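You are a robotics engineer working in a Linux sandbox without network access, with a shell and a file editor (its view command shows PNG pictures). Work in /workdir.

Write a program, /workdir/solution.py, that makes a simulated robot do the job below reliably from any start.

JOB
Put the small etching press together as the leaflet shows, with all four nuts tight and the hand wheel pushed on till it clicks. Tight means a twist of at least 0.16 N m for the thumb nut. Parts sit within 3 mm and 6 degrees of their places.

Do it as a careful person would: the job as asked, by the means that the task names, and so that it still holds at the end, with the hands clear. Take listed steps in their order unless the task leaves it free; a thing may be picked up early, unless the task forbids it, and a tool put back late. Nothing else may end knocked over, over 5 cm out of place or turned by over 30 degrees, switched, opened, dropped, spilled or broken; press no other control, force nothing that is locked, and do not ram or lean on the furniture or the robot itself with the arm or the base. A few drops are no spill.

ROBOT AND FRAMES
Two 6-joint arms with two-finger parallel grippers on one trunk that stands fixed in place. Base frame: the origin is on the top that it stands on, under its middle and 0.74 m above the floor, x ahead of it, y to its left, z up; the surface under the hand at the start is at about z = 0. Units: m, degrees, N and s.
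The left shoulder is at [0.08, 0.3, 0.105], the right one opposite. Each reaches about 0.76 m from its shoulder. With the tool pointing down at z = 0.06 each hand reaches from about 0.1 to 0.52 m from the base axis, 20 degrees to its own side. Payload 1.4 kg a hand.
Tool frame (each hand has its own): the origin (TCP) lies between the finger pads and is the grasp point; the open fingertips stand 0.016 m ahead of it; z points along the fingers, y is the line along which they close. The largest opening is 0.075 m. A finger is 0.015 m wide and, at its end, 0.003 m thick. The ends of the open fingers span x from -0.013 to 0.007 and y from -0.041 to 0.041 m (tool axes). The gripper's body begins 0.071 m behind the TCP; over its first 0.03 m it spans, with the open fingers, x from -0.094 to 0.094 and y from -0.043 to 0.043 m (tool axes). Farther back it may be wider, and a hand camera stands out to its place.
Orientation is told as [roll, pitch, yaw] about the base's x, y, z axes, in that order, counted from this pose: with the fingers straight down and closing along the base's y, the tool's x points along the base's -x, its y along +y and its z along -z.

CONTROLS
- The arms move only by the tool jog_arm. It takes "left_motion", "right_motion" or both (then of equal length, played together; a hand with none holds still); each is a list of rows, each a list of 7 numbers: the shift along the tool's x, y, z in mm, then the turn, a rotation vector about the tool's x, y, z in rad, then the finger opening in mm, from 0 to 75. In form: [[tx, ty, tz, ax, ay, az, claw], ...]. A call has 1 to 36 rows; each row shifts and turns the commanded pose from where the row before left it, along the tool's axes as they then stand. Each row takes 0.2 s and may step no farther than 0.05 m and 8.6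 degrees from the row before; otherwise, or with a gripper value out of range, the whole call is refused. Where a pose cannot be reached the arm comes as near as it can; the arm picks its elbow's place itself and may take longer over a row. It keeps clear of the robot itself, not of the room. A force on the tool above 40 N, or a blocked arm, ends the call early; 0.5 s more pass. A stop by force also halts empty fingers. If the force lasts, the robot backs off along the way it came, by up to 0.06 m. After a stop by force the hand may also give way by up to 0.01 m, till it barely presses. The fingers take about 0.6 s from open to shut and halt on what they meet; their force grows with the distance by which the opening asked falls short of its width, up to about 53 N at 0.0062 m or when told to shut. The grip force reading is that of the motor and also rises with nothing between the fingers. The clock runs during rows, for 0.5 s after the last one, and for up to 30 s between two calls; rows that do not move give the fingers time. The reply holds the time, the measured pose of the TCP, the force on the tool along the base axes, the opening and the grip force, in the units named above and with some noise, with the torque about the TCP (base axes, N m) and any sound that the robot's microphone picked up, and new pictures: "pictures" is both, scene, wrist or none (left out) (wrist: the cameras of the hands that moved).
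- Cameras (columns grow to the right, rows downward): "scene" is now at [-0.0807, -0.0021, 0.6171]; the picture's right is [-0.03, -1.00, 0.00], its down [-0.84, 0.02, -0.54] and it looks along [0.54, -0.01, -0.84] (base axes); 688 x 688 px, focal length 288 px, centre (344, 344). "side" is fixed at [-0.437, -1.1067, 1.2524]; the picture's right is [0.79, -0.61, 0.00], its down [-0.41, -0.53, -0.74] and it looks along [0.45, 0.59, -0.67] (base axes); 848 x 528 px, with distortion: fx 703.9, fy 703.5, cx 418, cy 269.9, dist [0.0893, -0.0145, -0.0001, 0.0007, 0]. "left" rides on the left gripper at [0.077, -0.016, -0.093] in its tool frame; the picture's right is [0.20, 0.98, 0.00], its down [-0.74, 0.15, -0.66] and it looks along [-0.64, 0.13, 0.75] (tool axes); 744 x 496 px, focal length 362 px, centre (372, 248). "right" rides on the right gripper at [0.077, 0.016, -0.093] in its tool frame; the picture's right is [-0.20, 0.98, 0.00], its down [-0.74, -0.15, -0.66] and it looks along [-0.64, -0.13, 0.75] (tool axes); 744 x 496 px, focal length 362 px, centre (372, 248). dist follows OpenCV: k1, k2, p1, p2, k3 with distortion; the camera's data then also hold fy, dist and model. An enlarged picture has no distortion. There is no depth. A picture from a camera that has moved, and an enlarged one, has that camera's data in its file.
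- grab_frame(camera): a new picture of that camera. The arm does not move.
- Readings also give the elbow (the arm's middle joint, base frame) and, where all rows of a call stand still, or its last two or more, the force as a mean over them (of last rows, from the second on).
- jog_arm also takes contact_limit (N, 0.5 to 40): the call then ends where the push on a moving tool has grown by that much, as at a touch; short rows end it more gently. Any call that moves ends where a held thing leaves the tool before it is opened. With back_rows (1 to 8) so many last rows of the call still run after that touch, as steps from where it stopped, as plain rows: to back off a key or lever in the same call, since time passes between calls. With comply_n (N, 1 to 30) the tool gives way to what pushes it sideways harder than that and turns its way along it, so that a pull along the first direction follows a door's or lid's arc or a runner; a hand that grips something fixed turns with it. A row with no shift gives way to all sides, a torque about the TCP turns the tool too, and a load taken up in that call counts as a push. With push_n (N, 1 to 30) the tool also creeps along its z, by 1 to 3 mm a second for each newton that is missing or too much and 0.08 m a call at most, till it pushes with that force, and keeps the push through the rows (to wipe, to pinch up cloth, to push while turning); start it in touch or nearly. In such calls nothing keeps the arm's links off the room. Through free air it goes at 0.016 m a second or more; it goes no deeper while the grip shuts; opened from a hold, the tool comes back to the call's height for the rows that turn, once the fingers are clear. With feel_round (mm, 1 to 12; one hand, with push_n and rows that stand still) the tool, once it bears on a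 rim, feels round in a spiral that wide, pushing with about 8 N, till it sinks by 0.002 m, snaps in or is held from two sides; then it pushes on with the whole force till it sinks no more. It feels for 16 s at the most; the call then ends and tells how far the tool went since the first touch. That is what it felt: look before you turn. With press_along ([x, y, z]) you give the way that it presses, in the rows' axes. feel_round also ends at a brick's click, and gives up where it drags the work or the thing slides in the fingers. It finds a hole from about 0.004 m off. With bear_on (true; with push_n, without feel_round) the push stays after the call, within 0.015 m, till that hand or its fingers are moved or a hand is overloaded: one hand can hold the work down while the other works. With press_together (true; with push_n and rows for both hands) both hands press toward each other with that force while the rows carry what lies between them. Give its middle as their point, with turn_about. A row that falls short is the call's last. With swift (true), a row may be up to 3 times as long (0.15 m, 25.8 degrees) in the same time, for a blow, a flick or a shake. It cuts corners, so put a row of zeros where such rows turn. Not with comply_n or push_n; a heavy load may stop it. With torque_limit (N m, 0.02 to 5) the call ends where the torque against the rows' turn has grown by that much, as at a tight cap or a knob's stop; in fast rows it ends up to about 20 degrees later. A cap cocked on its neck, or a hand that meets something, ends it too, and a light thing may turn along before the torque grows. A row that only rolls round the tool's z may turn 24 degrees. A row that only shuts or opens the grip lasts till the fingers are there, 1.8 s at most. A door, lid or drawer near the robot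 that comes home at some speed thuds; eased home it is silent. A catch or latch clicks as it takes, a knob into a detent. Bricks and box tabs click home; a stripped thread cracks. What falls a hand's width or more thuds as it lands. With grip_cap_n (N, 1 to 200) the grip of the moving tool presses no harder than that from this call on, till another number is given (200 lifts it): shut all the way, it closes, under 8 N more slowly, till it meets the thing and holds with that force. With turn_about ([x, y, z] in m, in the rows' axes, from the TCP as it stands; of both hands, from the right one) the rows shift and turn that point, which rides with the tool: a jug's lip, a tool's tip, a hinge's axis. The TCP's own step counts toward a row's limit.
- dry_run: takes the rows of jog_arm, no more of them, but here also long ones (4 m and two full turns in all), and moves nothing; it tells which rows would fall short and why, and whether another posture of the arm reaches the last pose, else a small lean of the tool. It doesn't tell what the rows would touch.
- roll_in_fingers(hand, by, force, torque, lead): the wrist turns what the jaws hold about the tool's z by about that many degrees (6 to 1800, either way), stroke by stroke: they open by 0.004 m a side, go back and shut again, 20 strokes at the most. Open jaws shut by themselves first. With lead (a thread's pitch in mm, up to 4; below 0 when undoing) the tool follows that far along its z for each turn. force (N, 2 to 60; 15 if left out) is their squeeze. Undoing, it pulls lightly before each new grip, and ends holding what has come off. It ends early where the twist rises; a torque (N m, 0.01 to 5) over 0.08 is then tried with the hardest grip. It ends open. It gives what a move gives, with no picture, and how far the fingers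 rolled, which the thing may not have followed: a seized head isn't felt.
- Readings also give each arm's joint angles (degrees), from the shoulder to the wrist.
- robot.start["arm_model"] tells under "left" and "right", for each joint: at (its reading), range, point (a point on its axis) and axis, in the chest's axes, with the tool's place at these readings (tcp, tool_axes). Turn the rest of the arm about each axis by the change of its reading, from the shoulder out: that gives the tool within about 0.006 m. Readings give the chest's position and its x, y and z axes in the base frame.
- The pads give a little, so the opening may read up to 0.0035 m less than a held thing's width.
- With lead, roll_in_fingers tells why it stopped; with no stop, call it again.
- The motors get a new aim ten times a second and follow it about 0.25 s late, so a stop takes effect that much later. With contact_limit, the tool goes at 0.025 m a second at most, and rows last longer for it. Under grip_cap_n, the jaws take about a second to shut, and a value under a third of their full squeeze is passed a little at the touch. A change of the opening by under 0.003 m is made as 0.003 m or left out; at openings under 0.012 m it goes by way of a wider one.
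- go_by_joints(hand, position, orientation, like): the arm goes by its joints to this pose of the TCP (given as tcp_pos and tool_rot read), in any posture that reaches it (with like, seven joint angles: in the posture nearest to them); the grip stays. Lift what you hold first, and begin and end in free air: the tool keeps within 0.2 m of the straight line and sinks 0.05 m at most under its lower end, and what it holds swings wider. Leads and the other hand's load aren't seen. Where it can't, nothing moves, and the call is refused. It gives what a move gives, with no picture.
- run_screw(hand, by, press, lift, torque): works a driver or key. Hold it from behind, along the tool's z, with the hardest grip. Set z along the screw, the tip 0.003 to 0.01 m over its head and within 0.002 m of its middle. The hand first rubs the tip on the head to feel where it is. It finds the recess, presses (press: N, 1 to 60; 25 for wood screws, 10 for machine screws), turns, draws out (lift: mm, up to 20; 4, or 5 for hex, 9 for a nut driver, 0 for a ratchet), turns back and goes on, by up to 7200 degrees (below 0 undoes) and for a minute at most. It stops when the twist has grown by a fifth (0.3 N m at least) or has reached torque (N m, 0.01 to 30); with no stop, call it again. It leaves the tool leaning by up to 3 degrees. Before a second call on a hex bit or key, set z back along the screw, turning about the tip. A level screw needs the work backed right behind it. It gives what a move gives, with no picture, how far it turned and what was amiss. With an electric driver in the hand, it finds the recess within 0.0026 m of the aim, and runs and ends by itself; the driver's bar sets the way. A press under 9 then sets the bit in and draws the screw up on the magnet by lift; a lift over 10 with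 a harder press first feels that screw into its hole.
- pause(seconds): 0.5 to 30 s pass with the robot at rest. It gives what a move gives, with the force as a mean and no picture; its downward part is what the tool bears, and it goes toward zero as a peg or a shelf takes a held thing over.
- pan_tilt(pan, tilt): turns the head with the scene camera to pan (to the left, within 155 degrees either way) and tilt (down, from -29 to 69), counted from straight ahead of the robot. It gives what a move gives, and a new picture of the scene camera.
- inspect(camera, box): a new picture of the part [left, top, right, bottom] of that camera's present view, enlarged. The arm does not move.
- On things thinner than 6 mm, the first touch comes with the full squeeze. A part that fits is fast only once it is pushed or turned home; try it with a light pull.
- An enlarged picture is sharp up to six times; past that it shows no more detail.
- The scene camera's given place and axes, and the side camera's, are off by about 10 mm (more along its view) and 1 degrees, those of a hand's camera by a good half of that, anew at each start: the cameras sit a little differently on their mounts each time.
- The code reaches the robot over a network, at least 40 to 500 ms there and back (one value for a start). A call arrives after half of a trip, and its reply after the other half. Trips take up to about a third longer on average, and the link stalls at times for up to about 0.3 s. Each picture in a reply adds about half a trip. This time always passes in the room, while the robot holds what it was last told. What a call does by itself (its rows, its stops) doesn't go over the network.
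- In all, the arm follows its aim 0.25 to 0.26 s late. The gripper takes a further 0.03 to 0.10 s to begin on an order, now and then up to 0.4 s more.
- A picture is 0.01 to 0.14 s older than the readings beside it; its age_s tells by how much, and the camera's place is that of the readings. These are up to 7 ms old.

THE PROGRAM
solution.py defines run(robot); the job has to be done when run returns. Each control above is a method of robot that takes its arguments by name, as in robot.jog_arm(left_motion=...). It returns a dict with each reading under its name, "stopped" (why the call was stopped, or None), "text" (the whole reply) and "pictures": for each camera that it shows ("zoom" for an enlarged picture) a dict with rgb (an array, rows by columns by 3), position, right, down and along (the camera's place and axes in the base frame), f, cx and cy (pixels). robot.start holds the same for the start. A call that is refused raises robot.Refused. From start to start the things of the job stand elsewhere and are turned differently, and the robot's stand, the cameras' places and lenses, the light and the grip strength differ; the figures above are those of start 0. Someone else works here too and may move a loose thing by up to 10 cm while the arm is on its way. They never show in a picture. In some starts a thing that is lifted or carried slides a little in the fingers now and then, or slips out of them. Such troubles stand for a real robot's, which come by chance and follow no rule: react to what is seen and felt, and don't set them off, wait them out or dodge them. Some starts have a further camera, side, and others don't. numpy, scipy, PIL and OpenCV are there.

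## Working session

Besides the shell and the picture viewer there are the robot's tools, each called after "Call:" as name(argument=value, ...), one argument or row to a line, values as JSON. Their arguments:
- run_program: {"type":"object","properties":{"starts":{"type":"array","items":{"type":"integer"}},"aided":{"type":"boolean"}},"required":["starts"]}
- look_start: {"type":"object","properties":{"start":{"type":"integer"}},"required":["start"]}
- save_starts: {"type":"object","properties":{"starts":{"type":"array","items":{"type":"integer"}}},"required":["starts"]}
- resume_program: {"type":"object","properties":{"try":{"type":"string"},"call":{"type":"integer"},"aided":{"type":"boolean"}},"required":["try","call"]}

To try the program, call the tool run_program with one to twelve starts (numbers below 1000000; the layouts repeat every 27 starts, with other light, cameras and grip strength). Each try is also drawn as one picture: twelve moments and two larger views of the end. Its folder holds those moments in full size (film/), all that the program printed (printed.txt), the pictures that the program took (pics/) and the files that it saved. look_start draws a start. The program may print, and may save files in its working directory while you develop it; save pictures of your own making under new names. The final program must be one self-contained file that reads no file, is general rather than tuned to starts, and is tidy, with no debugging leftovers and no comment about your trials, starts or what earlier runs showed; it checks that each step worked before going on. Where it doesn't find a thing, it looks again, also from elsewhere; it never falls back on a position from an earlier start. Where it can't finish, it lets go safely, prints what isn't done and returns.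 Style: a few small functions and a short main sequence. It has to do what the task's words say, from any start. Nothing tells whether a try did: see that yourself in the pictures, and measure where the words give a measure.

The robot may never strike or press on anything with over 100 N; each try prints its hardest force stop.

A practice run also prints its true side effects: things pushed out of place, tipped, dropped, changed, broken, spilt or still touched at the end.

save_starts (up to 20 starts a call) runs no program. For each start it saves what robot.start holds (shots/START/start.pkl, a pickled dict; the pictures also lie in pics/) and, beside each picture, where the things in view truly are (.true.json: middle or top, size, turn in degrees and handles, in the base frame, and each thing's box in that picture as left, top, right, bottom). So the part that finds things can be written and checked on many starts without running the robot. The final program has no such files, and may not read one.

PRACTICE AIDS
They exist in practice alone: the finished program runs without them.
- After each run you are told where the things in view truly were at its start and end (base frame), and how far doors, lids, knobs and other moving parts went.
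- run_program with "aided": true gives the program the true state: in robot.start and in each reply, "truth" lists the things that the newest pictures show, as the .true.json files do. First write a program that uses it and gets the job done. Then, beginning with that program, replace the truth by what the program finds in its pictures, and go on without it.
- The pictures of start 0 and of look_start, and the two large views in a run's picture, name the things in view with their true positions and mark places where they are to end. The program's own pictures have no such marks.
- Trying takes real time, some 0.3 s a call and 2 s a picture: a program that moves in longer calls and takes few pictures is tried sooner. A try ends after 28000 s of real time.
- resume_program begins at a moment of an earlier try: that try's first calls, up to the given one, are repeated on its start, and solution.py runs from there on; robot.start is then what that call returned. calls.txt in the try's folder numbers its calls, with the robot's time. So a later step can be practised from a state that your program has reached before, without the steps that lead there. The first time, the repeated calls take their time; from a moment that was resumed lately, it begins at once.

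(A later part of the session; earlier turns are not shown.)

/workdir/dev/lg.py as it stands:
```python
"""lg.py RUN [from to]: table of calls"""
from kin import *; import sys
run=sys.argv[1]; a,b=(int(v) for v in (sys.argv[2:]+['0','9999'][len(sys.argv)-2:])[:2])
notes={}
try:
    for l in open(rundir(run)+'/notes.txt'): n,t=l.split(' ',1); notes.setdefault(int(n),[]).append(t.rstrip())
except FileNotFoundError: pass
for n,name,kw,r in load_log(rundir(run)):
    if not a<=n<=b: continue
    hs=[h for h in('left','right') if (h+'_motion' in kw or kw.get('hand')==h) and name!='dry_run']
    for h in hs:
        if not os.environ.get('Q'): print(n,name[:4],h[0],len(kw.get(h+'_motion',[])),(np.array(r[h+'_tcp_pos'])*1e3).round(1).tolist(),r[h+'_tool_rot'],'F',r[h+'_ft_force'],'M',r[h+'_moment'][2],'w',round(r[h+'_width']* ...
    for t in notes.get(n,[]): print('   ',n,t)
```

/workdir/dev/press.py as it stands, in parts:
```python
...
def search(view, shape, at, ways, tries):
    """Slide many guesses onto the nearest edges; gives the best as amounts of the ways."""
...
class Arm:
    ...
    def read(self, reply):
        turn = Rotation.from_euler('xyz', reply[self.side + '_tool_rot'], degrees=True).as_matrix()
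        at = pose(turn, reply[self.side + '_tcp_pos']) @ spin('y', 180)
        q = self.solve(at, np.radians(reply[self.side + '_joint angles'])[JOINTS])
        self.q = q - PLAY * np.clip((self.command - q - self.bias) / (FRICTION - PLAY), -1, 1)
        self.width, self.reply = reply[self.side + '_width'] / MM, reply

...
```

```bash
cd /workdir/dev; cat > fs.py <<'E'
import re,glob,sys,numpy as np
A=[]
for d in sorted(glob.glob('/workdir/runs/0[2-9]*')):
    try: N=open(d+'/notes.txt').read()
    except: continue
    m=re.search(r'(\d+) SEAT felt \[(\S+) (\S+) (\S+)',N)
    if not m: continue
    pre=N[:m.start()]
    g=lambda t:[float(x) for x in re.findall(t+r' \[(\S+) (\S+) (\S+)',pre)[-1]]
    try: low,held,bed,bl=g('LOW felt'),g('HELD'),g('SEAT bed plate'),g('LOW bed plate')
    except: continue
    seat=[float(x) for x in m.groups()[1:]]
    nl=len(re.findall('LOW felt',pre))
    print(d[14:].ljust(13),'bedLOW',bl[:2],'bedSEAT',bed[:2],'heldz',held[2],'LOW',low,'SEAT',seat[:2],'d',np.round(np.subtract(seat,low)[:2],1),nl)
    A.append([*np.subtract(seat,low)[:2],*np.subtract(bed,bl)[:2]])
print(np.mean(A,0),np.std(A,0))
E
python3 fs.py
```

```text
026_start0    bedLOW [-0.1, 0.5] bedSEAT [-1.2, 0.4] heldz -0.6 LOW [1.4, 0.3, 1.5] SEAT [0.8, -0.4] d [-0.6 -0.7] 3
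026_start1    bedLOW [-0.6, 0.7] bedSEAT [-0.5, 0.9] heldz -1.0 LOW [-0.2, -0.0, 2.2] SEAT [-0.5, -0.0] d [-0.3  0. ] 1
026_start2    bedLOW [-1.2, -0.5] bedSEAT [-1.1, -0.5] heldz -1.7 LOW [1.1, 0.9, 3.0] SEAT [1.1, 1.1] d [0.  0.2] 2
026_start4    bedLOW [-0.9, -0.6] bedSEAT [-1.1, -0.4] heldz -0.3 LOW [0.0, 0.1, 1.9] SEAT [-0.3, 0.2] d [-0.3  0.1] 2
026_start5    bedLOW [-1.1, -0.7] bedSEAT [-0.8, -0.5] heldz -0.8 LOW [0.3, 0.8, 2.3] SEAT [-0.2, 0.9] d [-0.5  0.1] 2
028_start2    bedLOW [0.8, 0.9] bedSEAT [0.5, 0.8] heldz 0.0 LOW [1.0, -0.3, 1.2] SEAT [0.8, -0.1] d [-0.2  0.2] 2
028_start5    bedLOW [-1.2, -0.3] bedSEAT [-1.2, -0.1] heldz -1.8 LOW [-1.4, -0.5, 3.6] SEAT [-1.7, -0.4] d [-0.3  0.1] 1
028_start6    bedLOW [-0.9, 1.0] bedSEAT [-0.7, 1.0] heldz -1.2 LOW [-0.2, 0.2, 2.9] SEAT [-0.2, -0.1] d [ 0.  -0.3] 1
028_start7    bedLOW [-1.0, -0.3] bedSEAT [-0.8, -0.3] heldz -0.8 LOW [-0.1, 0.3, 2.8] SEAT [-0.3, 0.4] d [-0.2  0.1] 1
028_start8    bedLOW [0.2, 0.2] bedSEAT [0.1, 0.2] heldz -1.5 LOW [-1.0, 0.2, 4.2] SEAT [-1.0, 0.4] d [0.  0.2] 1
028_start9    bedLOW [-0.6, 0.3] bedSEAT [-0.6, 0.3] heldz -2.0 LOW [-0.0, -0.5, 4.1] SEAT [-0.1, -0.6] d [-0.1 -0.1] 1
030_start59   bedLOW [-0.2, -1.2] bedSEAT [-0.3, -0.9] heldz -1.0 LOW [-0.3, -0.2, 3.0] SEAT [-0.6, -0.1] d [-0.3  0.1] 1
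030_start63   bedLOW [0.3, -1.0] bedSEAT [0.4, -0.7] heldz 0.2 LOW [0.1, 1.0, 1.6] SEAT [-0.0, 1.3] d [-0.1  0.3] 2
030_start64   bedLOW [-0.2, -0.2] bedSEAT [-0.4, -0.4] heldz -1.7 LOW [-0.3, -0.8, 3.1] SEAT [-0.8, -0.7] d [-0.5  0.1] 1
030_start65   bedLOW [-0.2, -0.0] bedSEAT [-0.5, 0.1] heldz -1.3 LOW [-0.6, -0.4, 2.4] SEAT [-0.8, -0.3] d [-0.2  0.1] 1
030_start66   bedLOW [0.4, -0.6] bedSEAT [0.2, -0.3] heldz -0.9 LOW [0.7, -0.6, 2.6] SEAT [0.4, -0.6] d [-0.3  0. ] 1
030_start67   bedLOW [-0.8, 0.5] bedSEAT [-1.1, 0.2] heldz 0.4 LOW [-1.1, -0.1, 1.3] SEAT [-2.0, -0.0] d [-0.9  0.1] 1
032_start82   bedLOW [0.0, -0.2] bedSEAT [0.4, -0.1] heldz -0.8 LOW [-0.2, 0.3, 1.5] SEAT [-1.2, 1.1] d [-1.   0.8] 1
032_start84   bedLOW [-0.7, 0.0] bedSEAT [-0.6, -0.4] heldz 1.8 LOW [-0.8, -0.5, -0.7] SEAT [-1.5, 0.3] d [-0.7  0.8] 2
032_start85   bedLOW [-0.2, -0.8] bedSEAT [-0.4, -1.1] heldz -1.2 LOW [-0.0, -0.4, 3.1] SEAT [-1.1, 0.3] d [-1.1  0.7] 1
032_start87   bedLOW [1.0, -0.3] bedSEAT [1.0, -0.7] heldz -0.8 LOW [-0.3, -1.0, 2.6] SEAT [-0.7, -0.3] d [-0.4  0.7] 1
032_start88   bedLOW [0.6, -0.8] bedSEAT [0.7, -0.7] heldz -0.9 LOW [-0.9, -0.6, 2.9] SEAT [-1.6, 0.1] d [-0.7  0.7] 1
034_start41   bedLOW [1.1, 0.4] bedSEAT [0.9, 0.8] heldz -1.0 LOW [0.1, 0.5, 3.1] SEAT [-0.1, 0.6] d [-0.2  0.1] 1
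034_start42   bedLOW [-0.0, 0.6] bedSEAT [-0.6, 0.3] heldz -2.8 LOW [-0.1, 0.4, 3.6] SEAT [-0.4, 0.4] d [-0.3  0. ] 1
034_start43   bedLOW [-0.6, 0.8] bedSEAT [-1.4, 0.8] heldz -6.3 LOW [-0.4, -0.9, 6.7] SEAT [-0.9, -1.0] d [-0.5 -0.1] 4
034_start46   bedLOW [0.7, 0.5] bedSEAT [1.0, 0.4] heldz -1.6 LOW [-0.5, 0.3, 2.2] SEAT [-0.6, 0.2] d [-0.1 -0.1] 1
037_start20   bedLOW [0.3, -1.0] bedSEAT [-0.1, -1.0] heldz 3.5 LOW [-0.8, 0.3, -0.1] SEAT [-0.8, 0.5] d [0.  0.2] 1
037_start21   bedLOW [-0.1, -1.1] bedSEAT [0.0, -0.8] heldz -1.0 LOW [-0.3, 0.0, 2.4] SEAT [-0.3, 0.0] d [0. 0.] 1
037_start22   bedLOW [-0.4, 0.1] bedSEAT [-0.8, -0.1] heldz -1.3 LOW [-0.3, -0.2, 2.4] SEAT [-0.6, -0.1] d [-0.3  0.1] 1
037_start23   bedLOW [0.8, 0.0] bedSEAT [0.5, 0.3] heldz -0.3 LOW [0.2, 0.4, 1.9] SEAT [-0.0, 0.5] d [-0.2  0.1] 1
037_start24   bedLOW [0.2, -0.7] bedSEAT [-0.5, -0.4] heldz -0.2 LOW [-0.6, 0.2, 2.1] SEAT [-0.9, 0.3] d [-0.3  0.1] 1
037_start25   bedLOW [-0.2, 0.2] bedSEAT [-0.3, 0.1] heldz -1.1 LOW [0.7, 0.0, 2.2] SEAT [0.7, 0.0] d [0. 0.] 2
041_start104  bedLOW [0.8, -0.1] bedSEAT [0.6, -0.1] heldz -0.6 LOW [-0.1, -0.2, 1.9] SEAT [-0.3, -0.1] d [-0.2  0.1] 1
041_start95   bedLOW [-0.1, 0.0] bedSEAT [-0.3, -0.1] heldz 4.1 LOW [-0.6, 0.3, -0.4] SEAT [-0.5, 1.5] d [0.1 1.2] 1
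041_start96   bedLOW [0.4, 0.8] bedSEAT [-0.7, 0.7] heldz 0.0 LOW [-0.3, 0.6, 1.8] SEAT [-0.6, 0.3] d [-0.3 -0.3] 1
041_start97   bedLOW [0.7, 0.9] bedSEAT [1.0, 0.6] heldz -3.0 LOW [-0.5, -0.8, 3.2] SEAT [-1.2, -1.3] d [-0.7 -0.5] 1
041_start98   bedLOW [0.5, -0.1] bedSEAT [0.3, -0.2] heldz 0.3 LOW [0.7, 0.2, 1.4] SEAT [0.6, 0.2] d [-0.1  0. ] 1
041_start99   bedLOW [-0.1, 0.5] bedSEAT [-0.3, 0.3] heldz -1.2 LOW [0.1, 0.6, 2.3] SEAT [0.1, 0.6] d [0. 0.] 2
043_start108  bedLOW [0.3, -1.1] bedSEAT [-0.5, -0.8] heldz -1.9 LOW [-0.1, 0.6, 2.9] SEAT [-0.4, 0.8] d [-0.3  0.2] 1
043_start110  bedLOW [-0.1, 0.0] bedSEAT [-0.9, -0.1] heldz -1.3 LOW [0.3, 0.7, 2.9] SEAT [0.1, 0.8] d [-0.2  0.1] 1
043_start112  bedLOW [-0.7, 0.4] bedSEAT [-0.7, 0.2] heldz -0.0 LOW [0.4, 0.5, 1.7] SEAT [0.3, 0.5] d [-0.1  0. ] 2
043_start115  bedLOW [0.5, 0.1] bedSEAT [-0.1, 0.2] heldz -1.7 LOW [-0.8, 0.6, 2.9] SEAT [-0.9, 0.4] d [-0.1 -0.2] 1
043_start122  bedLOW [0.3, 0.4] bedSEAT [0.1, 0.4] heldz 2.4 LOW [1.1, -0.2, -0.4] SEAT [1.0, -0.1] d [-0.1  0.1] 7
043_start123  bedLOW [0.2, -0.7] bedSEAT [-0.0, -0.6] heldz -1.5 LOW [-0.5, 0.8, 3.2] SEAT [-3.1, 0.6] d [-2.6 -0.2] 1
[-0.34545455  0.11818182 -0.19772727  0.00454545] [0.44027602 0.33862874 0.35514954 0.20884373]
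```

```bash
cd /workdir/dev; cat p_2vis.py; sed -n 95,150p p_1geo.py; sed -n 70,90p rig.py; cat flip2.py; cat full.py
```

```text
# ---------------------------------------------------------------- matching models to pictures

class View:
    """A picture, where its camera is taken to be, and the shapes that stand in the way."""

    def __init__(self, picture, place=None, blockers=()):
        self.rgb, self.f = picture['rgb'], picture['f']
        self.centre = np.array([picture['cx'], picture['cy']]) - .5
        self.size = np.array(self.rgb.shape[1::-1])
        self.pose = camera_pose(picture) if place is None else place
        self.blockers = list(blockers)
        self.smooth = cv2.GaussianBlur(self.rgb.astype(np.float32), (0, 0), .8)

    def move(self, place):
        self.blockers = [(shape, place @ inv(self.pose) @ at) for shape, at in self.blockers]
        self.pose = place

    def pixels(self, points):
        local = (points - self.pose[:3, 3]) @ self.pose[:3, :3]
        return local[..., :2] / np.maximum(local[..., 2:], MM) * self.f + self.centre

    def colours_at(self, points):
        column, row = np.clip(self.pixels(points).round(), 0, self.size - 1).astype(int).T
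        return self.smooth[row, column]

    def outline(self, shape, at):
        """The visible edge points of a shape, their pixels, their normals in the picture, their weights."""
        eye = self.pose[:3, 3]
        edges, weight = shape.seen_from(apply(inv(at), eye))
        points = apply(at, edges[:, :3])
        pixels = self.pixels(points)
        keep = ((pixels > 4) & (pixels < self.size - 5)).all(1)
        for other, place in self.blockers:
            keep[keep] = ~other.hides(apply(inv(place), eye), apply(inv(place), points[keep]))
        along = self.pixels(points + .1 * MM * edges[:, 3:6] @ at[:3, :3].T) - pixels
        normals = along[:, ::-1] * (1, -1) / (norm(along, axis=1)[:, None] + 1e-12)
        return edges[keep, :3], pixels[keep], normals[keep], weight[keep]

    def nearest(self):
        """For each of twelve directions and each pixel, the nearest edge of that direction."""
        gx, gy = (cv2.Sobel(np.sqrt(self.smooth), -1, k, 1 - k) * 12.5 for k in (1, 0))
        edge = cv2.Canny(gx.astype(np.int16), gy.astype(np.int16), 12, 24, L2gradient=True) > 0
        angle, maps = .5 * np.arctan2(2 * (gx * gy).sum(2), (gx * gx - gy * gy).sum(2)), []
        for way in np.arange(12) * np.pi / 12:
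            on = edge & (np.abs(np.sin(angle - np.float32(way))) < .3)
            on[0, 0] = True
            label = cv2.distanceTransformWithLabels(np.uint8(~on), cv2.DIST_L2, 5, labelType=cv2.DIST_LABEL_PIXEL)[1]
            maps.append(np.argwhere(on)[:, ::-1].astype(np.int16)[label - 1])
        return np.array(maps)

    def probe(self, pixels, normals, reach):
        """How far along each normal the best edge lies, and how strong it is."""
        steps = np.arange(-reach - 1, reach + 1.1, .5)
        line = pixels[:, None] + steps[:, None] * normals[:, None]
        profile = sum(cv2.remap(self.smooth, np.float32(line + side * normals[:, None, ::-1] * (1, -1)), None,
                                cv2.INTER_LINEAR, borderMode=cv2.BORDER_REPLICATE) for side in (-1.5, 0, 1.5)) / 3
        slope = norm((profile[:, 2:] - profile[:, :-2]) / np.sqrt(4 * profile.mean(1, keepdims=True) + 20), axis=2)
        a, b, c, steps = slope[:, :-2], slope[:, 1:-1], slope[:, 2:], steps[2:-2]
        merit = np.sqrt(b) * ((b >= a) & (b > c)) * np.exp(-(steps / reach) ** 2)
        best = np.arange(len(pixels)), merit.argmax(1)
        a, b, c = a[best], b[best], c[best]
        return steps[best[1]] + .25 * (a - c) / np.minimum(a - 2 * b + c, -1e-6), b * (merit[best] > 0)

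    def slopes(self, at, points, normals, freedom):
        start = self.pixels(apply(at, points))
        moved = [self.pixels(apply(at @ twist(way * 1e-3), points)) for way in freedom]
        return ((np.array(moved) - start) * normals).sum(2).T * 1e3


def camera_pose(picture):
    axes = np.c_[picture['right'], picture['down'], picture['along']]
    return pose(Rotation.from_matrix(axes).as_matrix(), picture['position'])


def freedom(at, about, shifts, turns):
    """Twists of a thing at a pose that shift it (mm) along and turn it (degrees) about another pose's axes."""
    change, sizes = inv(at) @ about, np.r_[np.ones(3) * shifts * MM, np.ones(3) * turns * DEG]
    return np.array([untwist(change @ twist(way * 1e-3) @ inv(change)) * 1e3 for way in np.diag(sizes) if way.any()])


def search(view, shape, at, ways, tries):
    """Slide many guesses onto the nearest edges; gives the best as amounts of the ways."""
    points, _, normals, weight = view.outline(shape, at)
    points, normals, weight = (a[::len(points) // 200 + 1] for a in (points, normals, weight))
    slopes, weight = view.slopes(at, points, normals, ways), weight * 12 / weight.sum()
    squares = (slopes[:, :, None] * slopes[:, None]).reshape(len(points), -1)
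    direction = np.round(np.arctan2(normals[:, 1], normals[:, 0]) * 12 / np.pi).astype(int) % 12
    guesses = np.random.default_rng(0).normal(size=(tries, len(ways))) * np.linspace(0, 1.8, tries)[:, None]
    for scale in (12, 9, 7, 5, 4, 4, 3, 3, 2, 2, 1.5):
        steps = guesses @ ways
        pixels = view.pixels(apply(at, points @ rot(steps[:, 3:]).transpose(0, 2, 1) + steps[:, None, :3]))
        cell = np.clip(pixels.round(), 0, view.size - 1).astype(int)
        miss = view.nearest[direction, cell[..., 1], cell[..., 0]] - pixels
        close = 1 / (1 + (miss ** 2).sum(2) / scale ** 2)
        order = np.argsort(.02 * (guesses ** 2).sum(1) - close @ weight)
        trust = close ** 2 * weight * 4 / scale ** 2
        stiffness = (trust @ squares).reshape(len(guesses), len(ways), -1) + .3 * np.eye(len(ways))
        pull = (trust * (miss * normals).sum(2)) @ slopes - .1 * guesses
        guesses = (guesses + np.linalg.solve(stiffness, pull[..., None])[..., 0])[order[:max(20, len(order) * 3 // 4)]]
    return guesses[0]


def match(view, shape, at, ways, tries=400):
    """The pose near a guess at which a shape fits the picture, and the share of its edges that are there."""
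    if len(view.outline(shape, at)[0]) < 15:
        return at, 0.
    amounts = search(view, shape, at, ways, tries)
    at = at @ twist(amounts @ ways)
    for reach in (5, 4, 3, 2, 2):
        points, pixels, normals, weight = view.outline(shape, at)
        if len(points) < 15:
            return at, 0.
        offset, strength = view.probe(pixels, normals, reach)
        slopes, more = view.slopes(at, points, normals, ways), np.zeros(len(ways))
        for _ in range(4):
            rest = offset - slopes @ more
            trust = np.clip((strength - .15) / .6, 0, 1) / (1 + (rest / (.35 * reach)) ** 2) ** 2 / (.6 * reach) ** 2
            stiffness = slopes.T @ (slopes * trust[:, None]) + np.eye(len(ways))
            more = np.linalg.solve(stiffness, slopes.T @ (trust * offset) - amounts)
        amounts, at = amounts + more, at @ twist(more @ ways)
    return at, np.average((np.abs(rest) < 1.2) & (strength > .25), weights=weight)


def best(fits):
    return max(fits, key=lambda fit: fit[1])



def box(xs, ys, zs):
    return [(x, y, z) for x in xs for y in ys for z in zs]


def drum(rings, at=(0, 0, 0), axis=2, sides=32):
    t = np.arange(sides) * 2 * np.pi / sides
    points = [np.c_[r * np.cos(t), r * np.sin(t), np.full(sides, h)] for r, h in rings]
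    return np.roll(np.vstack(points), axis - 2, 1) + at


def hull_edges(corners, step):
    """Points along the edges of a convex piece: place, direction and both faces' normals."""
    hull, rows = ConvexHull(corners), []
    for i, (face, others) in enumerate(zip(hull.simplices, hull.neighbors)):
        for j, other in enumerate(others):
            n1, n2 = hull.equations[[i, other], :3]
            if other > i and n1 @ n2 < 0.9999:
                a, b = corners[np.delete(face, j)]
                count = max(1, round(norm(b - a) / step))
                rows += [np.r_[a + (b - a) * (k + .5) / count, (b - a) / norm(b - a), n1, n2] for k in range(count)]
    return np.array(rows)


def ring_edges(radius, x, y, z):
    t = np.arange(20) * np.pi / 10
    out, up = np.c_[np.cos(t), np.sin(t), 0 * t], np.tile([0, 0, 1 if z > 0 else -1], (len(t), 1))
    return np.c_[(out * radius + (x, y, z)) * MM, np.cross(up, out), up, up]


class Shape:
    """Convex pieces with their edges; plain pieces only hide things, rings are circles on top or underneath."""

    def __init__(self, pieces, plain=(), rings=(), step=2.0):
        corners = [np.array(piece, float) * MM for piece in (*pieces, *plain)]
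        self.corners = np.vstack(corners)
        self.planes = [np.unique(ConvexHull(c).equations.round(7), axis=0) for c in corners]
        edges = [self.exposed(hull_edges(c, step * MM), k) for k, c in enumerate(corners[:len(pieces)])]
        self.edges = np.vstack(edges + [ring_edges(*ring) for ring in rings])

    def exposed(self, edges, own):
        for a, b in ((6, 9), (9, 6)):
            for k, planes in enumerate(self.planes):
                beside = edges[:, :3] + .2 * MM * (edges[:, a:a + 3] - .5 * edges[:, b:b + 3])
                edges = edges[((beside @ planes[:, :3].T + planes[:, 3]).max(1) > 0) | (k == own)]
        return edges

    def plus(self, other, at):
        """This shape with another on it that hides some of its edges."""
        both = copy.copy(self)
        both.planes = self.planes + [planes @ inv(at) for planes in other.planes]
        return both

    def foot(self, at):
        """The point under the shape's middle, as low as its lowest corner."""
        corners = apply(at, self.corners)
    class Un(pickle.Unpickler):
        def persistent_load(s,k): return robot if k=='robot' else SHAPES[k[1:]]
    return Un(open(f'{rundir(run)}/state_{tag}.pkl','rb')).load()
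def fmt(d): return f'[{d[0]*1e3:.1f} {d[1]*1e3:.1f} {d[2]*1e3:.1f} | {d[3]/DEG:.1f} {d[4]/DEG:.1f} {d[5]/DEG:.1f}]'
def tr(robot,name): return [(t['centre'],t['yaw'],t['tilt']) for t in robot.__dict__.get('truth') or [] if name in t['name']]
def txt(r): return [l for l in r['text'].split('\n') if not l.startswith(('clock','left_','right_','chest','head','left joints','right joints'))]
def rebuilt(job):
    old=job.built; job.built=copy.copy(SHAPES['frame']); job.built.planes=job.built.planes+old.planes[len(job.built.planes):]
def tiles(job):
    sc=View(job.robot.start['pictures']['scene']); out=[]
    for y in (.36,-.03,-.42):
        u=np.clip(sc.pixels(np.array([.26,y,0])),115,688-115).round()
        out.append(job.robot.inspect(camera='scene',box=[int(v) for v in (*(u-115),*(u+115))]))
    return out
def fake_survey(job,noise=.006):
    for arm in job.arms: arm.park()
    job.busy=None; first=job.frame is None
    th={(t['name'],tuple(t['centre'])):t for r in [job.robot.start]*first+tiles(job) for t in r.get('truth') or []}
    rng=np.random.default_rng(job.robot.n); job.trays=[]; job.loose={}
    note('TRUTH',[(t['name'],t['centre'],t.get('yaw'),t.get('tilt')) for t in th.values() if 'tray' not in t['name'] and 'yaw' in t])
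    fr=[flat(*t['centre'][:2],0,t['yaw']+180) for t in th.values() if t['name']=='press frame'][0]
import sys; sys.path.insert(0,'/workdir/dev')
from rig import *
import flip1
def run(robot):
    robot=hook(robot); job=load(robot,'40.1','dumpedfliph'); flip1.WHERE=None
    persist(flip1.right_it,job); put_down(job,job.left,WHEEL); flip1.state(job,'hand wheel','after')
import sys; sys.path.insert(0,'/workdir/dev')
from rig import *
def run(robot):
    robot=hook(robot); snapshots()
    P.run(robot); report(P.last_job)
```

```bash
cd /workdir/dev; python3 lg.py 43.123 200 216 | grep -v "follow miss" | cut -c1-170;  python3 lg.py 43.123 335 358 | grep -v "follow miss" | grep -v " match "| cut -c1-170
```

```text
    203 match shape11 0.89 moved [2.5 -2.0 2.3 | 0.0 0.0 -1.9]
    203 match shape11 0.29 moved [6.7 -9.8 -27.0 | 0.0 0.0 -7.5]
    203 match shape11 0.22 moved [-3.5 -7.5 -19.1 | 0.0 0.0 24.1]
    203 match shape11 0.28 moved [6.9 -9.7 -23.1 | 0.0 0.0 -32.1]
    203 match shape11 0.89 moved [7.0 1.8 2.3 | 0.0 0.0 -0.1]
    203 match shape11 0.89 moved [7.0 1.8 2.3 | 0.0 0.0 24.9]
    203 match shape11 0.89 moved [7.0 1.8 2.4 | 0.0 0.0 -25.1]
    203 match tray 0.94 moved [7.0 2.9 -6.8 | 0.0 0.0 -1.1]
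    203 match tray 0.23 moved [7.2 9.4 9.3 | 0.0 0.0 -4.1]
    203 match tray 0.83 moved [8.3 4.5 -2.2 | 0.0 0.0 28.9]
    203 match tray 0.62 moved [-5.1 12.4 4.1 | 0.0 0.0 2.3]
    203 match tray 0.54 moved [1.6 12.7 -4.0 | 0.0 0.0 -27.7]
    203 match tray 0.28 moved [-10.3 7.4 -2.4 | 0.0 0.0 7.5]
    203 match tray 0.32 moved [2.2 21.4 -11.9 | 0.0 0.0 -1.2]
    203 match tray 0.24 moved [17.5 22.8 1.0 | 0.0 0.0 7.4]
    203 match tray 0.23 moved [13.2 22.1 -3.2 | 0.0 0.0 4.4]
    203 match felt 0.47 moved [-0.3 8.6 -3.4 | 0.0 0.0 -1.1]
    203 match felt 0.56 moved [0.0 -0.4 -1.5 | 0.0 0.0 -1.6]
    203 match felt 0.37 moved [2.2 -0.7 7.1 | 0.0 0.0 -0.2]
    203 match felt 0.49 moved [5.9 -7.0 3.9 | 0.0 0.0 -1.3]
    203 match felt 0.48 moved [0.9 -0.5 -0.0 | 0.0 0.0 -0.8]
    203 match hand wheel 0.89 moved [0.3 0.7 -2.2 | 0.0 0.0 -0.2]
    203 match hand wheel 0.56 moved [1.4 -8.7 -9.4 | 0.0 0.0 -0.2]
    203 match hand wheel 0.57 moved [1.8 -7.8 -9.0 | 3.4 -1.5 -0.3]
    203 match hand wheel 0.60 moved [4.5 -6.0 6.3 | -1.6 -0.9 0.0]
    203 match hand wheel 0.49 moved [3.0 -5.8 -9.1 | -0.3 1.4 0.5]
    203 match hand wheel 0.52 moved [3.3 -7.2 -2.7 | -1.1 4.7 1.7]
    203 match hand wheel 0.49 moved [-0.1 3.0 6.8 | -5.1 6.6 2.6]
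    203 match hand wheel 0.51 moved [1.1 -3.2 -0.6 | -8.7 10.9 -0.7]
    203 match hand wheel 0.48 moved [-0.4 1.1 -0.9 | -1.1 2.4 -1.5]
    203 match hand wheel 0.46 moved [-0.1 1.2 -1.0 | -1.4 4.1 -1.8]
    203 match hand wheel 0.47 moved [1.4 -6.2 -2.6 | 6.7 4.0 3.2]
    203 match hand wheel 0.49 moved [2.0 -5.8 -4.8 | 5.4 -2.5 1.5]
    203 match hand wheel 0.51 moved [1.0 -3.0 -6.7 | 3.0 -1.2 -0.7]
    203 match hand wheel 0.52 moved [0.8 -6.4 -9.7 | -3.6 5.1 6.8]
    203 match hand wheel 0.45 moved [-1.4 4.9 2.9 | 6.0 6.0 -6.0]
    203 match hand wheel 0.57 moved [-0.2 0.4 3.8 | 4.3 -1.0 -2.1]
    203 match hand wheel 0.58 moved [0.5 -1.0 -14.3 | 0.6 6.9 -7.3]
    203 match hand wheel 0.53 moved [1.3 -6.9 -2.2 | 4.3 8.6 -2.1]
    203 match hand wheel 0.54 moved [1.6 -9.4 1.1 | 4.1 -2.3 4.8]
    203 match hand wheel 0.48 moved [2.3 -4.7 -3.3 | 4.0 1.6 4.6]
    203 match hand wheel 0.65 moved [1.2 -2.2 -17.6 | 7.4 -0.0 18.4]
    203 match hand wheel 0.54 moved [-2.3 -2.7 -4.6 | 7.2 6.6 -10.9]
    203 match hand wheel 0.51 moved [-0.1 -6.1 -14.1 | -0.4 6.3 -0.8]
    203 match hand wheel 0.52 moved [-0.6 0.6 -9.5 | 6.9 -6.9 0.9]
    203 match hand wheel 0.46 moved [4.4 -0.5 2.1 | 8.9 -0.0 6.7]
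    203 match hand wheel 0.59 moved [-1.3 -1.2 -6.7 | 1.1 1.2 6.7]
    203 match hand wheel 0.57 moved [-0.1 -0.0 -10.2 | 0.2 -4.2 -8.6]
    203 match hand wheel 0.53 moved [5.6 -5.6 -7.5 | 0.7 -1.1 1.0]
    203 match hand wheel 0.44 moved [2.1 -4.5 -2.2 | 0.0 0.0 0.3]
    203 match hand wheel 0.47 moved [0.5 -4.4 0.0 | 8.6 -4.6 -0.3]
    203 match hand wheel 0.48 moved [5.7 -6.7 10.9 | 4.2 -9.9 -0.8]
    203 match hand wheel 0.41 moved [1.9 -4.1 -2.8 | 4.3 4.4 2.0]
    203 match hand wheel 0.45 moved [3.7 -5.5 -2.6 | 5.5 -9.4 -3.6]
    203 match hand wheel 0.44 moved [2.7 -5.6 6.6 | 5.5 9.6 -2.9]
    203 match hand wheel 0.48 moved [6.4 -10.0 9.9 | -1.7 6.4 -1.6]
    203 match hand wheel 0.41 moved [5.4 -6.4 19.2 | 10.5 8.3 -5.1]
    203 match hand wheel 0.42 moved [7.4 -11.7 19.1 | 7.2 12.6 -2.6]
    203 match hand wheel 0.38 moved [0.5 -3.6 -5.3 | 3.6 -4.2 1.4]
    203 match hand wheel 0.42 moved [1.1 -4.2 -6.6 | 1.5 1.7 1.3]
    203 match hand wheel 0.42 moved [5.3 -4.4 8.3 | -0.2 8.0 8.3]
    203 match hand wheel 0.44 moved [1.3 -7.1 3.9 | 4.6 1.2 -2.6]
    203 match hand wheel 0.67 moved [0.6 -0.2 -46.3 | 0.5 3.2 -0.6]
    203 match hand wheel 0.47 moved [6.3 -8.5 11.1 | 10.7 -7.5 -2.3]
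    203 match hand wheel 0.38 moved [3.3 -2.2 13.5 | 1.6 1.3 -1.3]
    203 match hand wheel 0.43 moved [-0.2 -10.7 7.7 | 7.3 1.7 4.0]
    203 match hand wheel 0.45 moved [0.9 -6.8 -2.7 | 3.1 -1.4 3.1]
    203 match hand wheel 0.46 moved [1.5 -2.4 -5.8 | 3.1 -0.8 1.9]
    203 match hand wheel 0.33 moved [5.5 0.1 -2.0 | -1.6 -0.1 2.6]
    203 match hand wheel 0.31 moved [4.0 0.2 17.4 | -5.5 -5.3 0.6]
    203 match hand wheel 0.42 moved [1.1 -8.2 -4.8 | 0.3 -1.4 -4.4]
    203 match hand wheel 0.42 moved [8.4 -8.6 6.0 | 6.7 -6.9 -9.3]
    203 match hand wheel 0.44 moved [4.9 0.1 -0.1 | 1.2 0.1 -1.4]
    203 match hand wheel 0.31 moved [-1.8 -1.9 -0.2 | 2.7 2.8 0.3]
    203 match hand wheel 0.45 moved [-0.3 -7.4 -0.9 | -0.2 4.3 11.9]
    203 match hand wheel 0.50 moved [5.3 -5.4 -1.6 | -1.9 2.1 3.5]
    203 match bearing bar 0.91 moved [0.2 -1.1 -2.5 | 0.0 0.0 -0.9]
    203 match bearing bar 0.98 moved [0.7 -0.2 -0.2 | 0.0 0.0 8.7]
    203 match bearing bar 0.59 moved [0.9 -0.3 5.7 | 0.0 0.0 2.3]
    203 match bearing bar 0.50 moved [0.4 -0.3 -2.9 | 0.0 0.0 -2.8]
    203 match bearing bar 0.49 moved [1.3 7.8 -13.2 | 0.0 0.0 -3.7]
    203 match bearing bar 0.60 moved [-2.1 1.3 -16.6 | 0.0 0.0 6.9]
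    203 match lower roller 0.59 moved [-7.9 0.4 -4.2 | 0.0 0.0 1.6]
    203 match lower roller 0.32 moved [3.2 8.0 -33.2 | 0.0 0.0 -1.0]
    203 match lower roller 0.48 moved [6.1 9.5 -32.7 | 0.0 0.0 -1.0]
    203 match lower roller 0.33 moved [2.9 8.1 -33.2 | 0.0 0.0 -0.9]
    203 match lower roller 0.31 moved [2.9 7.8 -32.5 | 0.0 0.0 -1.0]
    203 match thumb nut 0.99 moved [0.6 -1.0 -2.4 | 0.0 0.0 0.0]
    203 match thumb nut 1.00 moved [-2.2 -0.3 -2.1 | 0.0 0.0 -0.1]
    203 match thumb nut 1.00 moved [0.3 -1.0 -3.3 | 0.0 0.0 -0.0]
    203 match thumb nut 1.00 moved [-0.2 0.2 -0.7 | 0.0 0.0 -0.1]
    203 match thumb nut 0.43 moved [-0.9 1.3 -4.5 | 0.0 0.0 -0.0]
    203 match thumb nut 0.44 moved [-0.4 0.5 -4.9 | -3.3 0.9 0.0]
    203 match thumb nut 0.42 moved [-0.1 -1.9 -2.9 | -0.7 -3.8 0.3]
    203 match thumb nut 0.53 moved [-1.0 0.8 -7.2 | -1.4 2.1 1.1]
    203 match thumb nut 0.46 moved [1.4 -5.0 -2.7 | 0.2 0.7 0.6]
    203 match thumb nut 0.57 moved [0.1 0.4 -1.1 | -3.2 4.5 2.1]
    203 match thumb nut 0.44 moved [1.9 0.9 -2.8 | 2.1 -1.0 -0.7]
    203 match thumb nut 0.37 moved [-1.4 -4.8 -10.1 | 2.2 0.3 -0.2]
    203 match thumb nut 0.44 moved [-2.3 -4.4 -12.5 | 2.6 -0.4 0.8]
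    203 match thumb nut 0.56 moved [-0.5 -4.4 -7.5 | -0.1 0.7 -0.2]
    203 match thumb nut 0.53 moved [-1.0 -3.9 -12.0 | 0.8 1.0 0.6]
    203 match thumb nut 0.38 moved [0.1 -1.0 -4.1 | 2.6 1.4 1.7]
    203 match thumb nut 0.48 moved [-1.2 -2.7 -15.5 | 3.3 1.8 -1.3]
    203 match thumb nut 0.76 moved [-0.1 0.8 -2.4 | 0.6 3.8 -0.6]
    203 match thumb nut 0.48 moved [1.5 -1.4 -1.6 | 1.6 -0.4 -1.1]
    203 match thumb nut 0.49 moved [1.3 -0.9 1.5 | -1.2 0.1 -0.6]
    203 match thumb nut 0.54 moved [-2.9 -6.3 -3.9 | -0.6 -2.7 1.7]
    203 match thumb nut 0.34 moved [0.0 -2.3 -6.2 | 1.2 -0.8 1.0]
    203 match thumb nut 0.46 moved [0.8 -0.5 2.8 | 1.8 -3.1 -0.9]
    203 match thumb nut 0.61 moved [-5.2 0.9 -2.4 | -0.7 -0.1 -3.7]
    203 match thumb nut 0.40 moved [-1.3 -1.4 0.8 | -0.3 -0.3 2.9]
    203 match thumb nut 0.56 moved [-0.0 -0.3 -1.0 | -0.0 -0.4 0.9]
    203 match thumb nut 0.45 moved [1.0 -1.0 -2.8 | -0.5 0.6 -1.4]
    203 match thumb nut 0.60 moved [-0.5 -1.6 -6.7 | 1.3 -0.1 5.6]
    203 match thumb nut 0.57 moved [0.8 -1.1 -5.9 | 1.4 1.2 0.9]
    203 match thumb nut 0.40 moved [0.1 0.1 4.7 | -0.1 0.1 -0.9]
    203 match thumb nut 0.39 moved [3.1 -1.5 -3.4 | 1.5 -1.6 2.7]
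    203 match thumb nut 0.50 moved [-3.1 1.9 0.6 | 0.0 0.0 0.1]
    203 match thumb nut 0.49 moved [-2.7 1.5 1.0 | -1.1 -2.9 0.1]
    203 match thumb nut 0.65 moved [-1.6 2.0 7.6 | 2.3 3.9 -0.0]
    203 match thumb nut 0.54 moved [-4.0 1.8 0.0 | 0.1 -1.4 -0.7]
    203 match thumb nut 0.47 moved [-3.6 1.3 -0.8 | -0.8 -2.0 -0.3]
    203 match thumb nut 0.46 moved [-0.4 0.7 5.2 | -1.1 -2.3 0.6]
    203 match thumb nut 0.47 moved [-2.9 2.6 9.1 | -1.9 1.4 0.2]
    203 match thumb nut 0.57 moved [-0.4 0.9 8.1 | -4.4 -0.7 0.4]
    203 match thumb nut 0.53 moved [-1.3 1.0 -2.2 | -0.5 -1.2 0.2]
    203 match thumb nut 0.45 moved [-1.7 1.3 -1.0 | 0.6 -0.9 0.4]
    203 match thumb nut 0.55 moved [-2.8 2.6 2.3 | -0.7 -0.1 -0.2]
    203 match thumb nut 0.47 moved [-3.4 1.7 3.4 | -1.5 -0.8 -0.7]
    203 match thumb nut 0.52 moved [-5.4 0.8 1.7 | -1.2 -1.1 0.0]
    203 match thumb nut 0.44 moved [-2.2 2.7 10.6 | -1.3 -1.6 1.6]
    203 match thumb nut 0.59 moved [-2.7 1.8 6.0 | -3.3 -4.4 5.2]
    203 match thumb nut 0.40 moved [-2.2 0.5 3.1 | 1.6 -2.4 2.3]
    203 match thumb nut 0.55 moved [-2.6 1.4 4.4 | -3.3 -2.2 -0.6]
    203 match thumb nut 0.51 moved [1.4 0.1 5.1 | -1.0 -1.1 -0.8]
    203 match thumb nut 0.60 moved [-1.5 2.5 5.4 | 0.6 -2.2 -1.1]
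    203 match thumb nut 0.55 moved [-5.1 0.0 10.1 | -1.7 -0.1 -0.8]
    203 match thumb nut 0.46 moved [0.5 -5.3 12.2 | -3.5 -3.1 -2.8]
    203 match thumb nut 0.52 moved [0.0 0.3 5.5 | -0.5 -1.5 2.2]
    203 match thumb nut 0.37 moved [-4.2 4.4 7.4 | 0.3 -0.2 0.8]
    203 match thumb nut 0.53 moved [-1.8 0.1 3.7 | -1.1 -0.0 0.5]
    203 match thumb nut 0.55 moved [-0.5 3.9 7.0 | -0.9 -0.7 0.9]
    203 match thumb nut 0.47 moved [0.5 1.3 5.0 | -0.2 -1.9 -1.4]
    203 match thumb nut 0.49 moved [-1.8 1.9 4.7 | -0.7 0.7 -2.3]
    203 match thumb nut 0.55 moved [-0.9 -2.2 -6.0 | 0.0 0.0 0.1]
    203 match thumb nut 0.55 moved [-0.7 -1.8 -5.9 | 1.9 -0.8 -0.1]
    203 match thumb nut 0.50 moved [-1.1 2.0 -6.3 | 1.4 1.8 0.3]
    203 match thumb nut 0.50 moved [-1.3 0.6 -8.4 | -3.5 1.5 0.9]
    203 match thumb nut 0.57 moved [1.3 5.6 15.6 | -5.9 2.4 3.8]
    203 match thumb nut 0.61 moved [0.3 -1.3 -2.9 | 4.6 5.7 -2.6]
    203 match thumb nut 0.49 moved [1.6 -9.9 -4.7 | 5.4 -0.5 -2.4]
    203 match thumb nut 0.61 moved [1.2 2.5 11.7 | -2.7 -1.0 0.5]
    203 match thumb nut 0.55 moved [-0.8 4.2 -5.6 | -2.3 0.2 -0.9]
    203 match thumb nut 0.54 moved [-1.1 5.1 -4.1 | -2.7 -1.6 -1.7]
    203 match thumb nut 0.47 moved [-0.2 0.0 -7.1 | -0.5 -0.1 -0.1]
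    203 match thumb nut 0.49 moved [0.0 0.2 -0.7 | -1.6 -1.6 -1.6]
    203 match thumb nut 0.46 moved [0.8 3.9 4.9 | -4.2 -3.3 0.7]
    203 match thumb nut 0.84 moved [0.1 -1.8 -4.0 | -0.4 3.0 0.3]
    203 match thumb nut 0.52 moved [0.9 -2.8 -4.6 | 2.3 -0.4 -1.7]
    203 match thumb nut 0.50 moved [-0.2 2.1 -1.0 | -1.0 -0.1 -0.0]
    203 match thumb nut 0.68 moved [2.4 1.0 13.6 | -1.1 0.7 -1.2]
    203 match thumb nut 0.40 moved [0.8 5.0 -1.7 | -0.6 0.7 -1.1]
    203 match thumb nut 0.46 moved [0.7 0.3 0.5 | 1.0 -1.2 -0.3]
    203 match thumb nut 0.55 moved [-0.1 1.3 6.4 | 1.7 -0.0 2.4]
    203 match thumb nut 0.49 moved [2.3 2.3 -2.3 | 1.2 1.1 -0.2]
    203 match thumb nut 0.61 moved [0.0 -2.4 -2.3 | -0.1 0.0 1.6]
    203 match thumb nut 0.41 moved [-1.7 1.7 4.0 | 0.6 -0.5 0.2]
    203 match thumb nut 0.52 moved [-0.7 -0.5 11.3 | -0.9 -0.1 0.4]
    203 match thumb nut 0.57 moved [3.0 2.1 -2.8 | -2.9 -3.2 0.2]
    203 match thumb nut 0.52 moved [0.0 -2.7 3.2 | -0.0 -0.6 2.0]
    203 match thumb nut 0.40 moved [-0.4 0.8 4.7 | 1.7 -1.6 -1.9]
    203 match thumb nut 0.54 moved [-1.6 3.4 -7.0 | 0.0 0.0 0.0]
    203 match thumb nut 0.62 moved [-2.5 6.4 -6.7 | -4.6 2.8 0.1]
    203 match thumb nut 0.59 moved [-0.9 5.7 -3.2 | 0.7 3.9 0.1]
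    203 match thumb nut 0.56 moved [-2.8 1.5 -8.9 | -2.1 -2.8 -1.2]
    203 match thumb nut 0.50 moved [-0.0 1.4 -2.1 | -0.5 -1.1 0.0]
    203 match thumb nut 0.50 moved [-2.5 6.9 -10.2 | -0.6 -4.9 0.1]
    203 match thumb nut 0.57 moved [-1.7 2.7 -11.8 | -2.4 0.6 0.6]
    203 match thumb nut 0.50 moved [-1.2 1.1 -9.6 | 0.4 4.6 -2.0]
    203 match thumb nut 0.60 moved [-0.3 2.7 -10.1 | -3.0 -2.0 0.6]
    203 match thumb nut 0.59 moved [-1.6 3.3 -7.7 | -1.5 -0.4 -1.0]
    203 match thumb nut 0.47 moved [-3.3 5.5 -7.4 | -3.4 -0.5 -1.3]
    203 match thumb nut 0.55 moved [-1.2 2.0 -5.1 | -2.2 -0.3 -0.0]
    203 match thumb nut 0.58 moved [0.7 1.8 -6.0 | -7.2 -3.8 3.1]
    203 match thumb nut 0.73 moved [-0.2 0.0 -5.2 | 0.5 -1.5 -0.5]
    203 match thumb nut 0.50 moved [-1.7 1.6 3.8 | -0.7 1.9 -0.7]
    203 match thumb nut 0.57 moved [-2.0 3.4 -10.6 | -5.6 0.5 0.1]
    203 match thumb nut 0.59 moved [-0.7 3.8 -8.3 | -4.2 -4.8 0.6]
    203 match thumb nut 0.48 moved [-0.6 3.3 -9.1 | -2.0 2.6 -1.7]
    203 match thumb nut 0.60 moved [-3.3 4.2 -5.9 | -0.7 -3.0 -3.1]
    203 match thumb nut 0.22 moved [7.4 -0.7 17.4 | -5.3 -0.0 -1.7]
    203 match thumb nut 0.55 moved [1.5 1.4 -1.4 | 3.2 3.4 0.3]
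    203 match thumb nut 0.50 moved [-0.1 1.8 -3.2 | 0.2 -0.1 -0.6]
    203 match thumb nut 0.37 moved [-7.6 7.5 5.8 | -0.2 0.1 1.5]
    203 match thumb nut 0.24 moved [0.2 -0.7 -0.4 | 1.4 -0.1 1.2]
    203 match thumb nut 0.45 moved [-0.9 -0.9 4.4 | -0.7 -0.7 -2.3]
    203 match thumb nut 0.40 moved [0.7 2.4 0.4 | 0.1 -1.9 -3.2]
    203 match thumb nut 0.51 moved [-0.9 1.4 3.8 | -0.7 0.5 2.4]
    203 SURVEY [261.7 118.9 0.0 | 0.0 0.0 1.9] [-11.6 8.7 0.0 | 0.0 0.0 0.0] 2 {'hand wheel': [[80.0, -50.0]], 'bearing bar': [[334.0, -17.0], [268.0, -15.0]], 'thumb nut
204 jog_ l 33 [310.3, 109.3, 129.9] [-2.6, 0.5, 0.7] F [-7.5, 5.4, -3.3] M -0.1 w 63.4 0   
    205 match shape11 0.85 moved [1.3 -0.6 -0.6 | -0.1 -0.2 0.1]
    205 match felt 1.00 moved [-3.4 0.6 -1.2 | -0.1 -0.9 0.1]
    205 LEFT IN [-3.4 0.7 -1.1 | -0.2 -0.9 0.1] 1.0
206 jog_ l 1 [310.4, 109.1, 130.0] [-2.7, 0.5, 0.7] F [-6.8, 5.2, -3.6] M -0.06 w 63.4 0   
208 jog_ l 3 [310.5, 109.4, 139.6] [-2.8, 0.4, 0.7] F [-6.1, 3.5, -4.3] M -0.03 w 63.4 0   
209 jog_ l 5 [286.9, 112.6, 140.8] [-1.7, -0.2, 0.6] F [8.2, -3.9, 4.0] M -0.08 w 63.4 0   
210 jog_ l 3 [286.9, 112.1, 130.5] [-2.2, -0.9, 1.0] F [7.2, -4.3, 3.9] M -0.05 w 63.4 0   
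    211 match felt 1.00 moved [0.2 -0.5 0.9 | -0.0 0.6 0.1]
    211 SIZE felt [259.2 118.7 43.8 | 0.0 -0.4 1.9] tilt 0 slant 0
212 jog_ l 5 [310.9, 113.0, 116.6] [-2.7, -1.0, 1.3] F [-8.8, 3.9, -3.4] M 0.12 w 63.4 0   
213 jog_ l 4 [306.6, 115.6, 94.0] [-1.9, 0.1, 1.3] F [5.2, -3.5, 13.8] M -0.07 w 63.4 0   
    214 match felt 1.00 moved [0.3 -0.1 -0.9 | -0.0 0.0 0.1]
    214 STEER [-2.8 2.7 18.0 | 0.4 0.3 0.1]
215 jog_ l 10 [305.6, 114.5, 93.5] [-1.9, -0.6, 0.8] F [6.6, -3.0, 21.0] M -0.19 w 63.4 0   
    215 TROUBLE the left hand is held up
216 jog_ l 2 [305.6, 115.5, 95.1] [-2.0, -0.6, 0.9] F [-1.4, 1.0, 2.2] M -0.01 w 63.4 0   
    335 LEFT IN [-3.3 0.7 -1.1 | -0.0 -0.6 0.1] 1.0
336 jog_ l 1 [310.8, 108.7, 129.9] [-2.8, 0.2, 0.7] F [-7.4, 4.9, -4.1] M -0.09 w 63.4 0   
338 jog_ l 3 [310.7, 108.9, 140.6] [-2.8, 0.0, 0.7] F [-5.9, 4.9, -5.7] M -0.05 w 63.4 0   
339 jog_ l 36 [232.0, 110.0, 142.5] [-0.1, 2.6, -171.1] F [3.5, -5.4, 4.3] M 0.08 w 63.4 0   
340 jog_ l 2 [230.6, 108.8, 141.9] [-0.2, 2.9, -174.3] F [4.0, -5.5, 3.9] M 0.09 w 63.4 0   
341 jog_ l 3 [230.3, 111.0, 127.9] [-0.1, 2.0, -173.9] F [1.6, -5.4, 3.9] M 0.05 w 63.4 0   
    342 SIZE felt [259.2 119.5 44.0 | 0.2 0.2 2.0] tilt 0 slant 0
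343 jog_ l 5 [209.3, 106.8, 114.9] [1.2, 0.1, -177.1] F [3.9, -5.5, 2.7] M 0.03 w 63.4 0   
344 jog_ l 4 [208.2, 108.4, 81.7] [0.5, -0.3, -177.0] F [-0.9, 0.6, 3.3] M 0.1 w 63.4 0   
    345 STEER [0.5 -2.9 6.3 | -1.2 1.3 2.2]
346 jog_ l 10 [209.7, 106.9, 76.1] [0.9, 0.0, -176.8] F [1.1, 0.7, 4.4] M -0.1 w 63.4 0   
    347 STEER [-0.6 -1.7 0.2 | -0.7 1.2 2.4]
348 jog_ l 10 [209.1, 108.1, 75.8] [0.3, -0.1, -178.0] F [-0.9, 1.5, 1.8] M -0.05 w 63.4 0   
    349 STEER [-0.1 -1.8 -0.2 | -1.3 0.8 1.1]
350 jog_ l 10 [209.0, 108.2, 75.7] [0.3, -0.1, -178.1] F [-0.1, 1.8, 0.5] M -0.01 w 63.4 0   
    351 STEER [-0.1 -1.9 -0.3 | -1.4 0.7 1.1]
352 jog_ l 10 [208.9, 108.2, 75.6] [0.3, -0.1, -178.2] F [-0.5, 1.6, 0.8] M 0.06 w 63.4 0   
    353 STEER [-0.0 -1.9 -0.4 | -1.4 0.7 1.1]
354 jog_ l 10 [208.9, 108.1, 75.6] [0.3, -0.1, -178.2] F [-1.0, 0.9, 1.2] M 0.09 w 63.4 0   
356 jog_ l 8 [208.9, 106.0, 58.3] [-0.2, 0.6, -178.6] F [1.8, 1.1, 4.1] M -0.08 w 63.4 0   
357 jog_ l 3 [208.6, 105.2, 56.3] [-0.4, 0.9, -178.8] F [1.2, 0.7, 3.6] M -0.03 w 63.4 0   
    357 GRASP felt [-0.1 1.2 -0.6 | -2.0 1.8 0.5]
358 jog_ l 1 [208.8, 105.7, 56.2] [-0.7, 1.2, -179.0] F [1.1, 0.2, 5.0] M 0.0 w 55.8 14   
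```

```bash
cd /workdir/dev; cat lg.py | head -30; cat sub.py; sed -n 90,120p rig.py; cat build.py final.py
```

```text
"""lg.py RUN [from to]: table of calls"""
from kin import *; import sys
run=sys.argv[1]; a,b=(int(v) for v in (sys.argv[2:]+['0','9999'][len(sys.argv)-2:])[:2])
notes={}
try:
    for l in open(rundir(run)+'/notes.txt'): n,t=l.split(' ',1); notes.setdefault(int(n),[]).append(t.rstrip())
except FileNotFoundError: pass
for n,name,kw,r in load_log(rundir(run)):
    if not a<=n<=b: continue
    hs=[h for h in('left','right') if (h+'_motion' in kw or kw.get('hand')==h) and name!='dry_run']
    for h in hs:
        if not os.environ.get('Q'): print(n,name[:4],h[0],len(kw.get(h+'_motion',[])),(np.array(r[h+'_tcp_pos'])*1e3).round(1).tolist(),r[h+'_tool_rot'],'F',r[h+'_ft_force'],'M',r[h+'_moment'][2],'w',round(r[h+'_width']*1e3,1),round(r[h+'_grasp_force']),('q',np.array(r[h+'_joint angles'])[J6].tolist()) if os.environ.get('J') else '',r['stopped'] or '',[l for l in r['text'].split('\n') if not l.startswith(('clock','left_','right_','chest','head','left joints','right joints'))] or '')
    for t in notes.get(n,[]): print('   ',n,t)
def sub(f,a,b):
    s=open(f).read(); assert s.count(a)==1,(f,a,s.count(a))
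    open(f,'w').write(s.replace(a,b))
    fr=[flat(*t['centre'][:2],0,t['yaw']+180) for t in th.values() if t['name']=='press frame'][0]
    if first or norm(gap(job.frame,fr)[:2])>.02: job.frame_moved(fr)
    for t in th.values():
        x,y,z=t['centre']; l=apply(inv(fr),t['centre']); x,y=np.array([x,y])+rng.normal(size=2)*noise; n=t['name'].replace(' pad',''); yaw=t.get('yaw',0)
        if 'tray' in n: job.trays.append(flat(x,y,0,yaw))
        elif n in SHAPES and not(abs(l[0])<.1 and abs(l[1])<.055):
            z={'lower roller':z,'top roller':z,'bed plate':z-.003,'felt':z-.002,'bearing bar':z,'thumb nut':z-.007,'hand wheel':z-.0145}[n]
            at=flat(x,y,z,yaw+180)
            job.loose.setdefault(n,[]).append(at@shift(y=-.01*(n=='top roller')))
def fake_seek(job,name):
    fake_survey(job)
    if not job.loose.get(name): raise Trouble(f'no {name} is to be seen')

def report(job):
    """truth of the parts in the frame (aided only)"""
    sc=View(job.robot.pan_tilt(pan=0,tilt=57)['pictures']['scene']); u=sc.pixels(job.frame[:3,3]+(0,0,.04))
    r=job.robot.inspect(camera='scene',box=[int(v) for v in (*(u-65),*(u+65))]); T=[t for t in r.get('truth') or [] if 'yaw' in t]
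    fr=[flat(*t['centre'][:2],0,t['yaw']+180) for t in T if t['name']=='press frame']
    if not fr: return
    out=[]
    for t in T:
        l=apply(inv(fr[0]),t['centre'])*1e3
        if abs(l[0])<110 and abs(l[1])<90 and t['name']!='press frame': out.append(f"{t['name'][:9]} {l[0]:.1f},{l[1]:.1f},{l[2]:.1f}"+(f" y{(t['yaw']-yaw_of(fr[0])+90)%180-90:.1f}" if t['name'][:3] in('bed','fel','bea') else ''))
    print('END','; '.join(out)); note('END','; '.join(out))
def snapshots(extra=None):
    raw=P.persist
    def persist(step,job):
        if extra: extra(step,job)
        raw(step,job); tag=step.__name__+(str(11-len(job.todo)) if step is P.mount else '')
        with open(f'state_{tag}.pkl','wb') as f: Pick(f).dump(job)
        note('STATE',tag,max(a.reply["clock"] for a in job.arms)); P.last_job=job
import glob
open('/workdir/dev/press.py','w').write(''.join(open(f).read() for f in sorted(glob.glob('/workdir/dev/p_*.py'))))
"""writes the clean program"""
import glob,re,sys
s=''.join(open(f).read() for f in sorted(glob.glob('/workdir/dev/p_*.py')))
s=''.join(l for l in s.splitlines(True) if not re.match(r'\s*note\(',l))
open(sys.argv[1],'w').write(s); compile(s,'x','exec')
print(len(s.splitlines()),'lines; longest',max(map(len,s.splitlines())),[w for w in('note','fmt(','robot_log') if w in s])
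```

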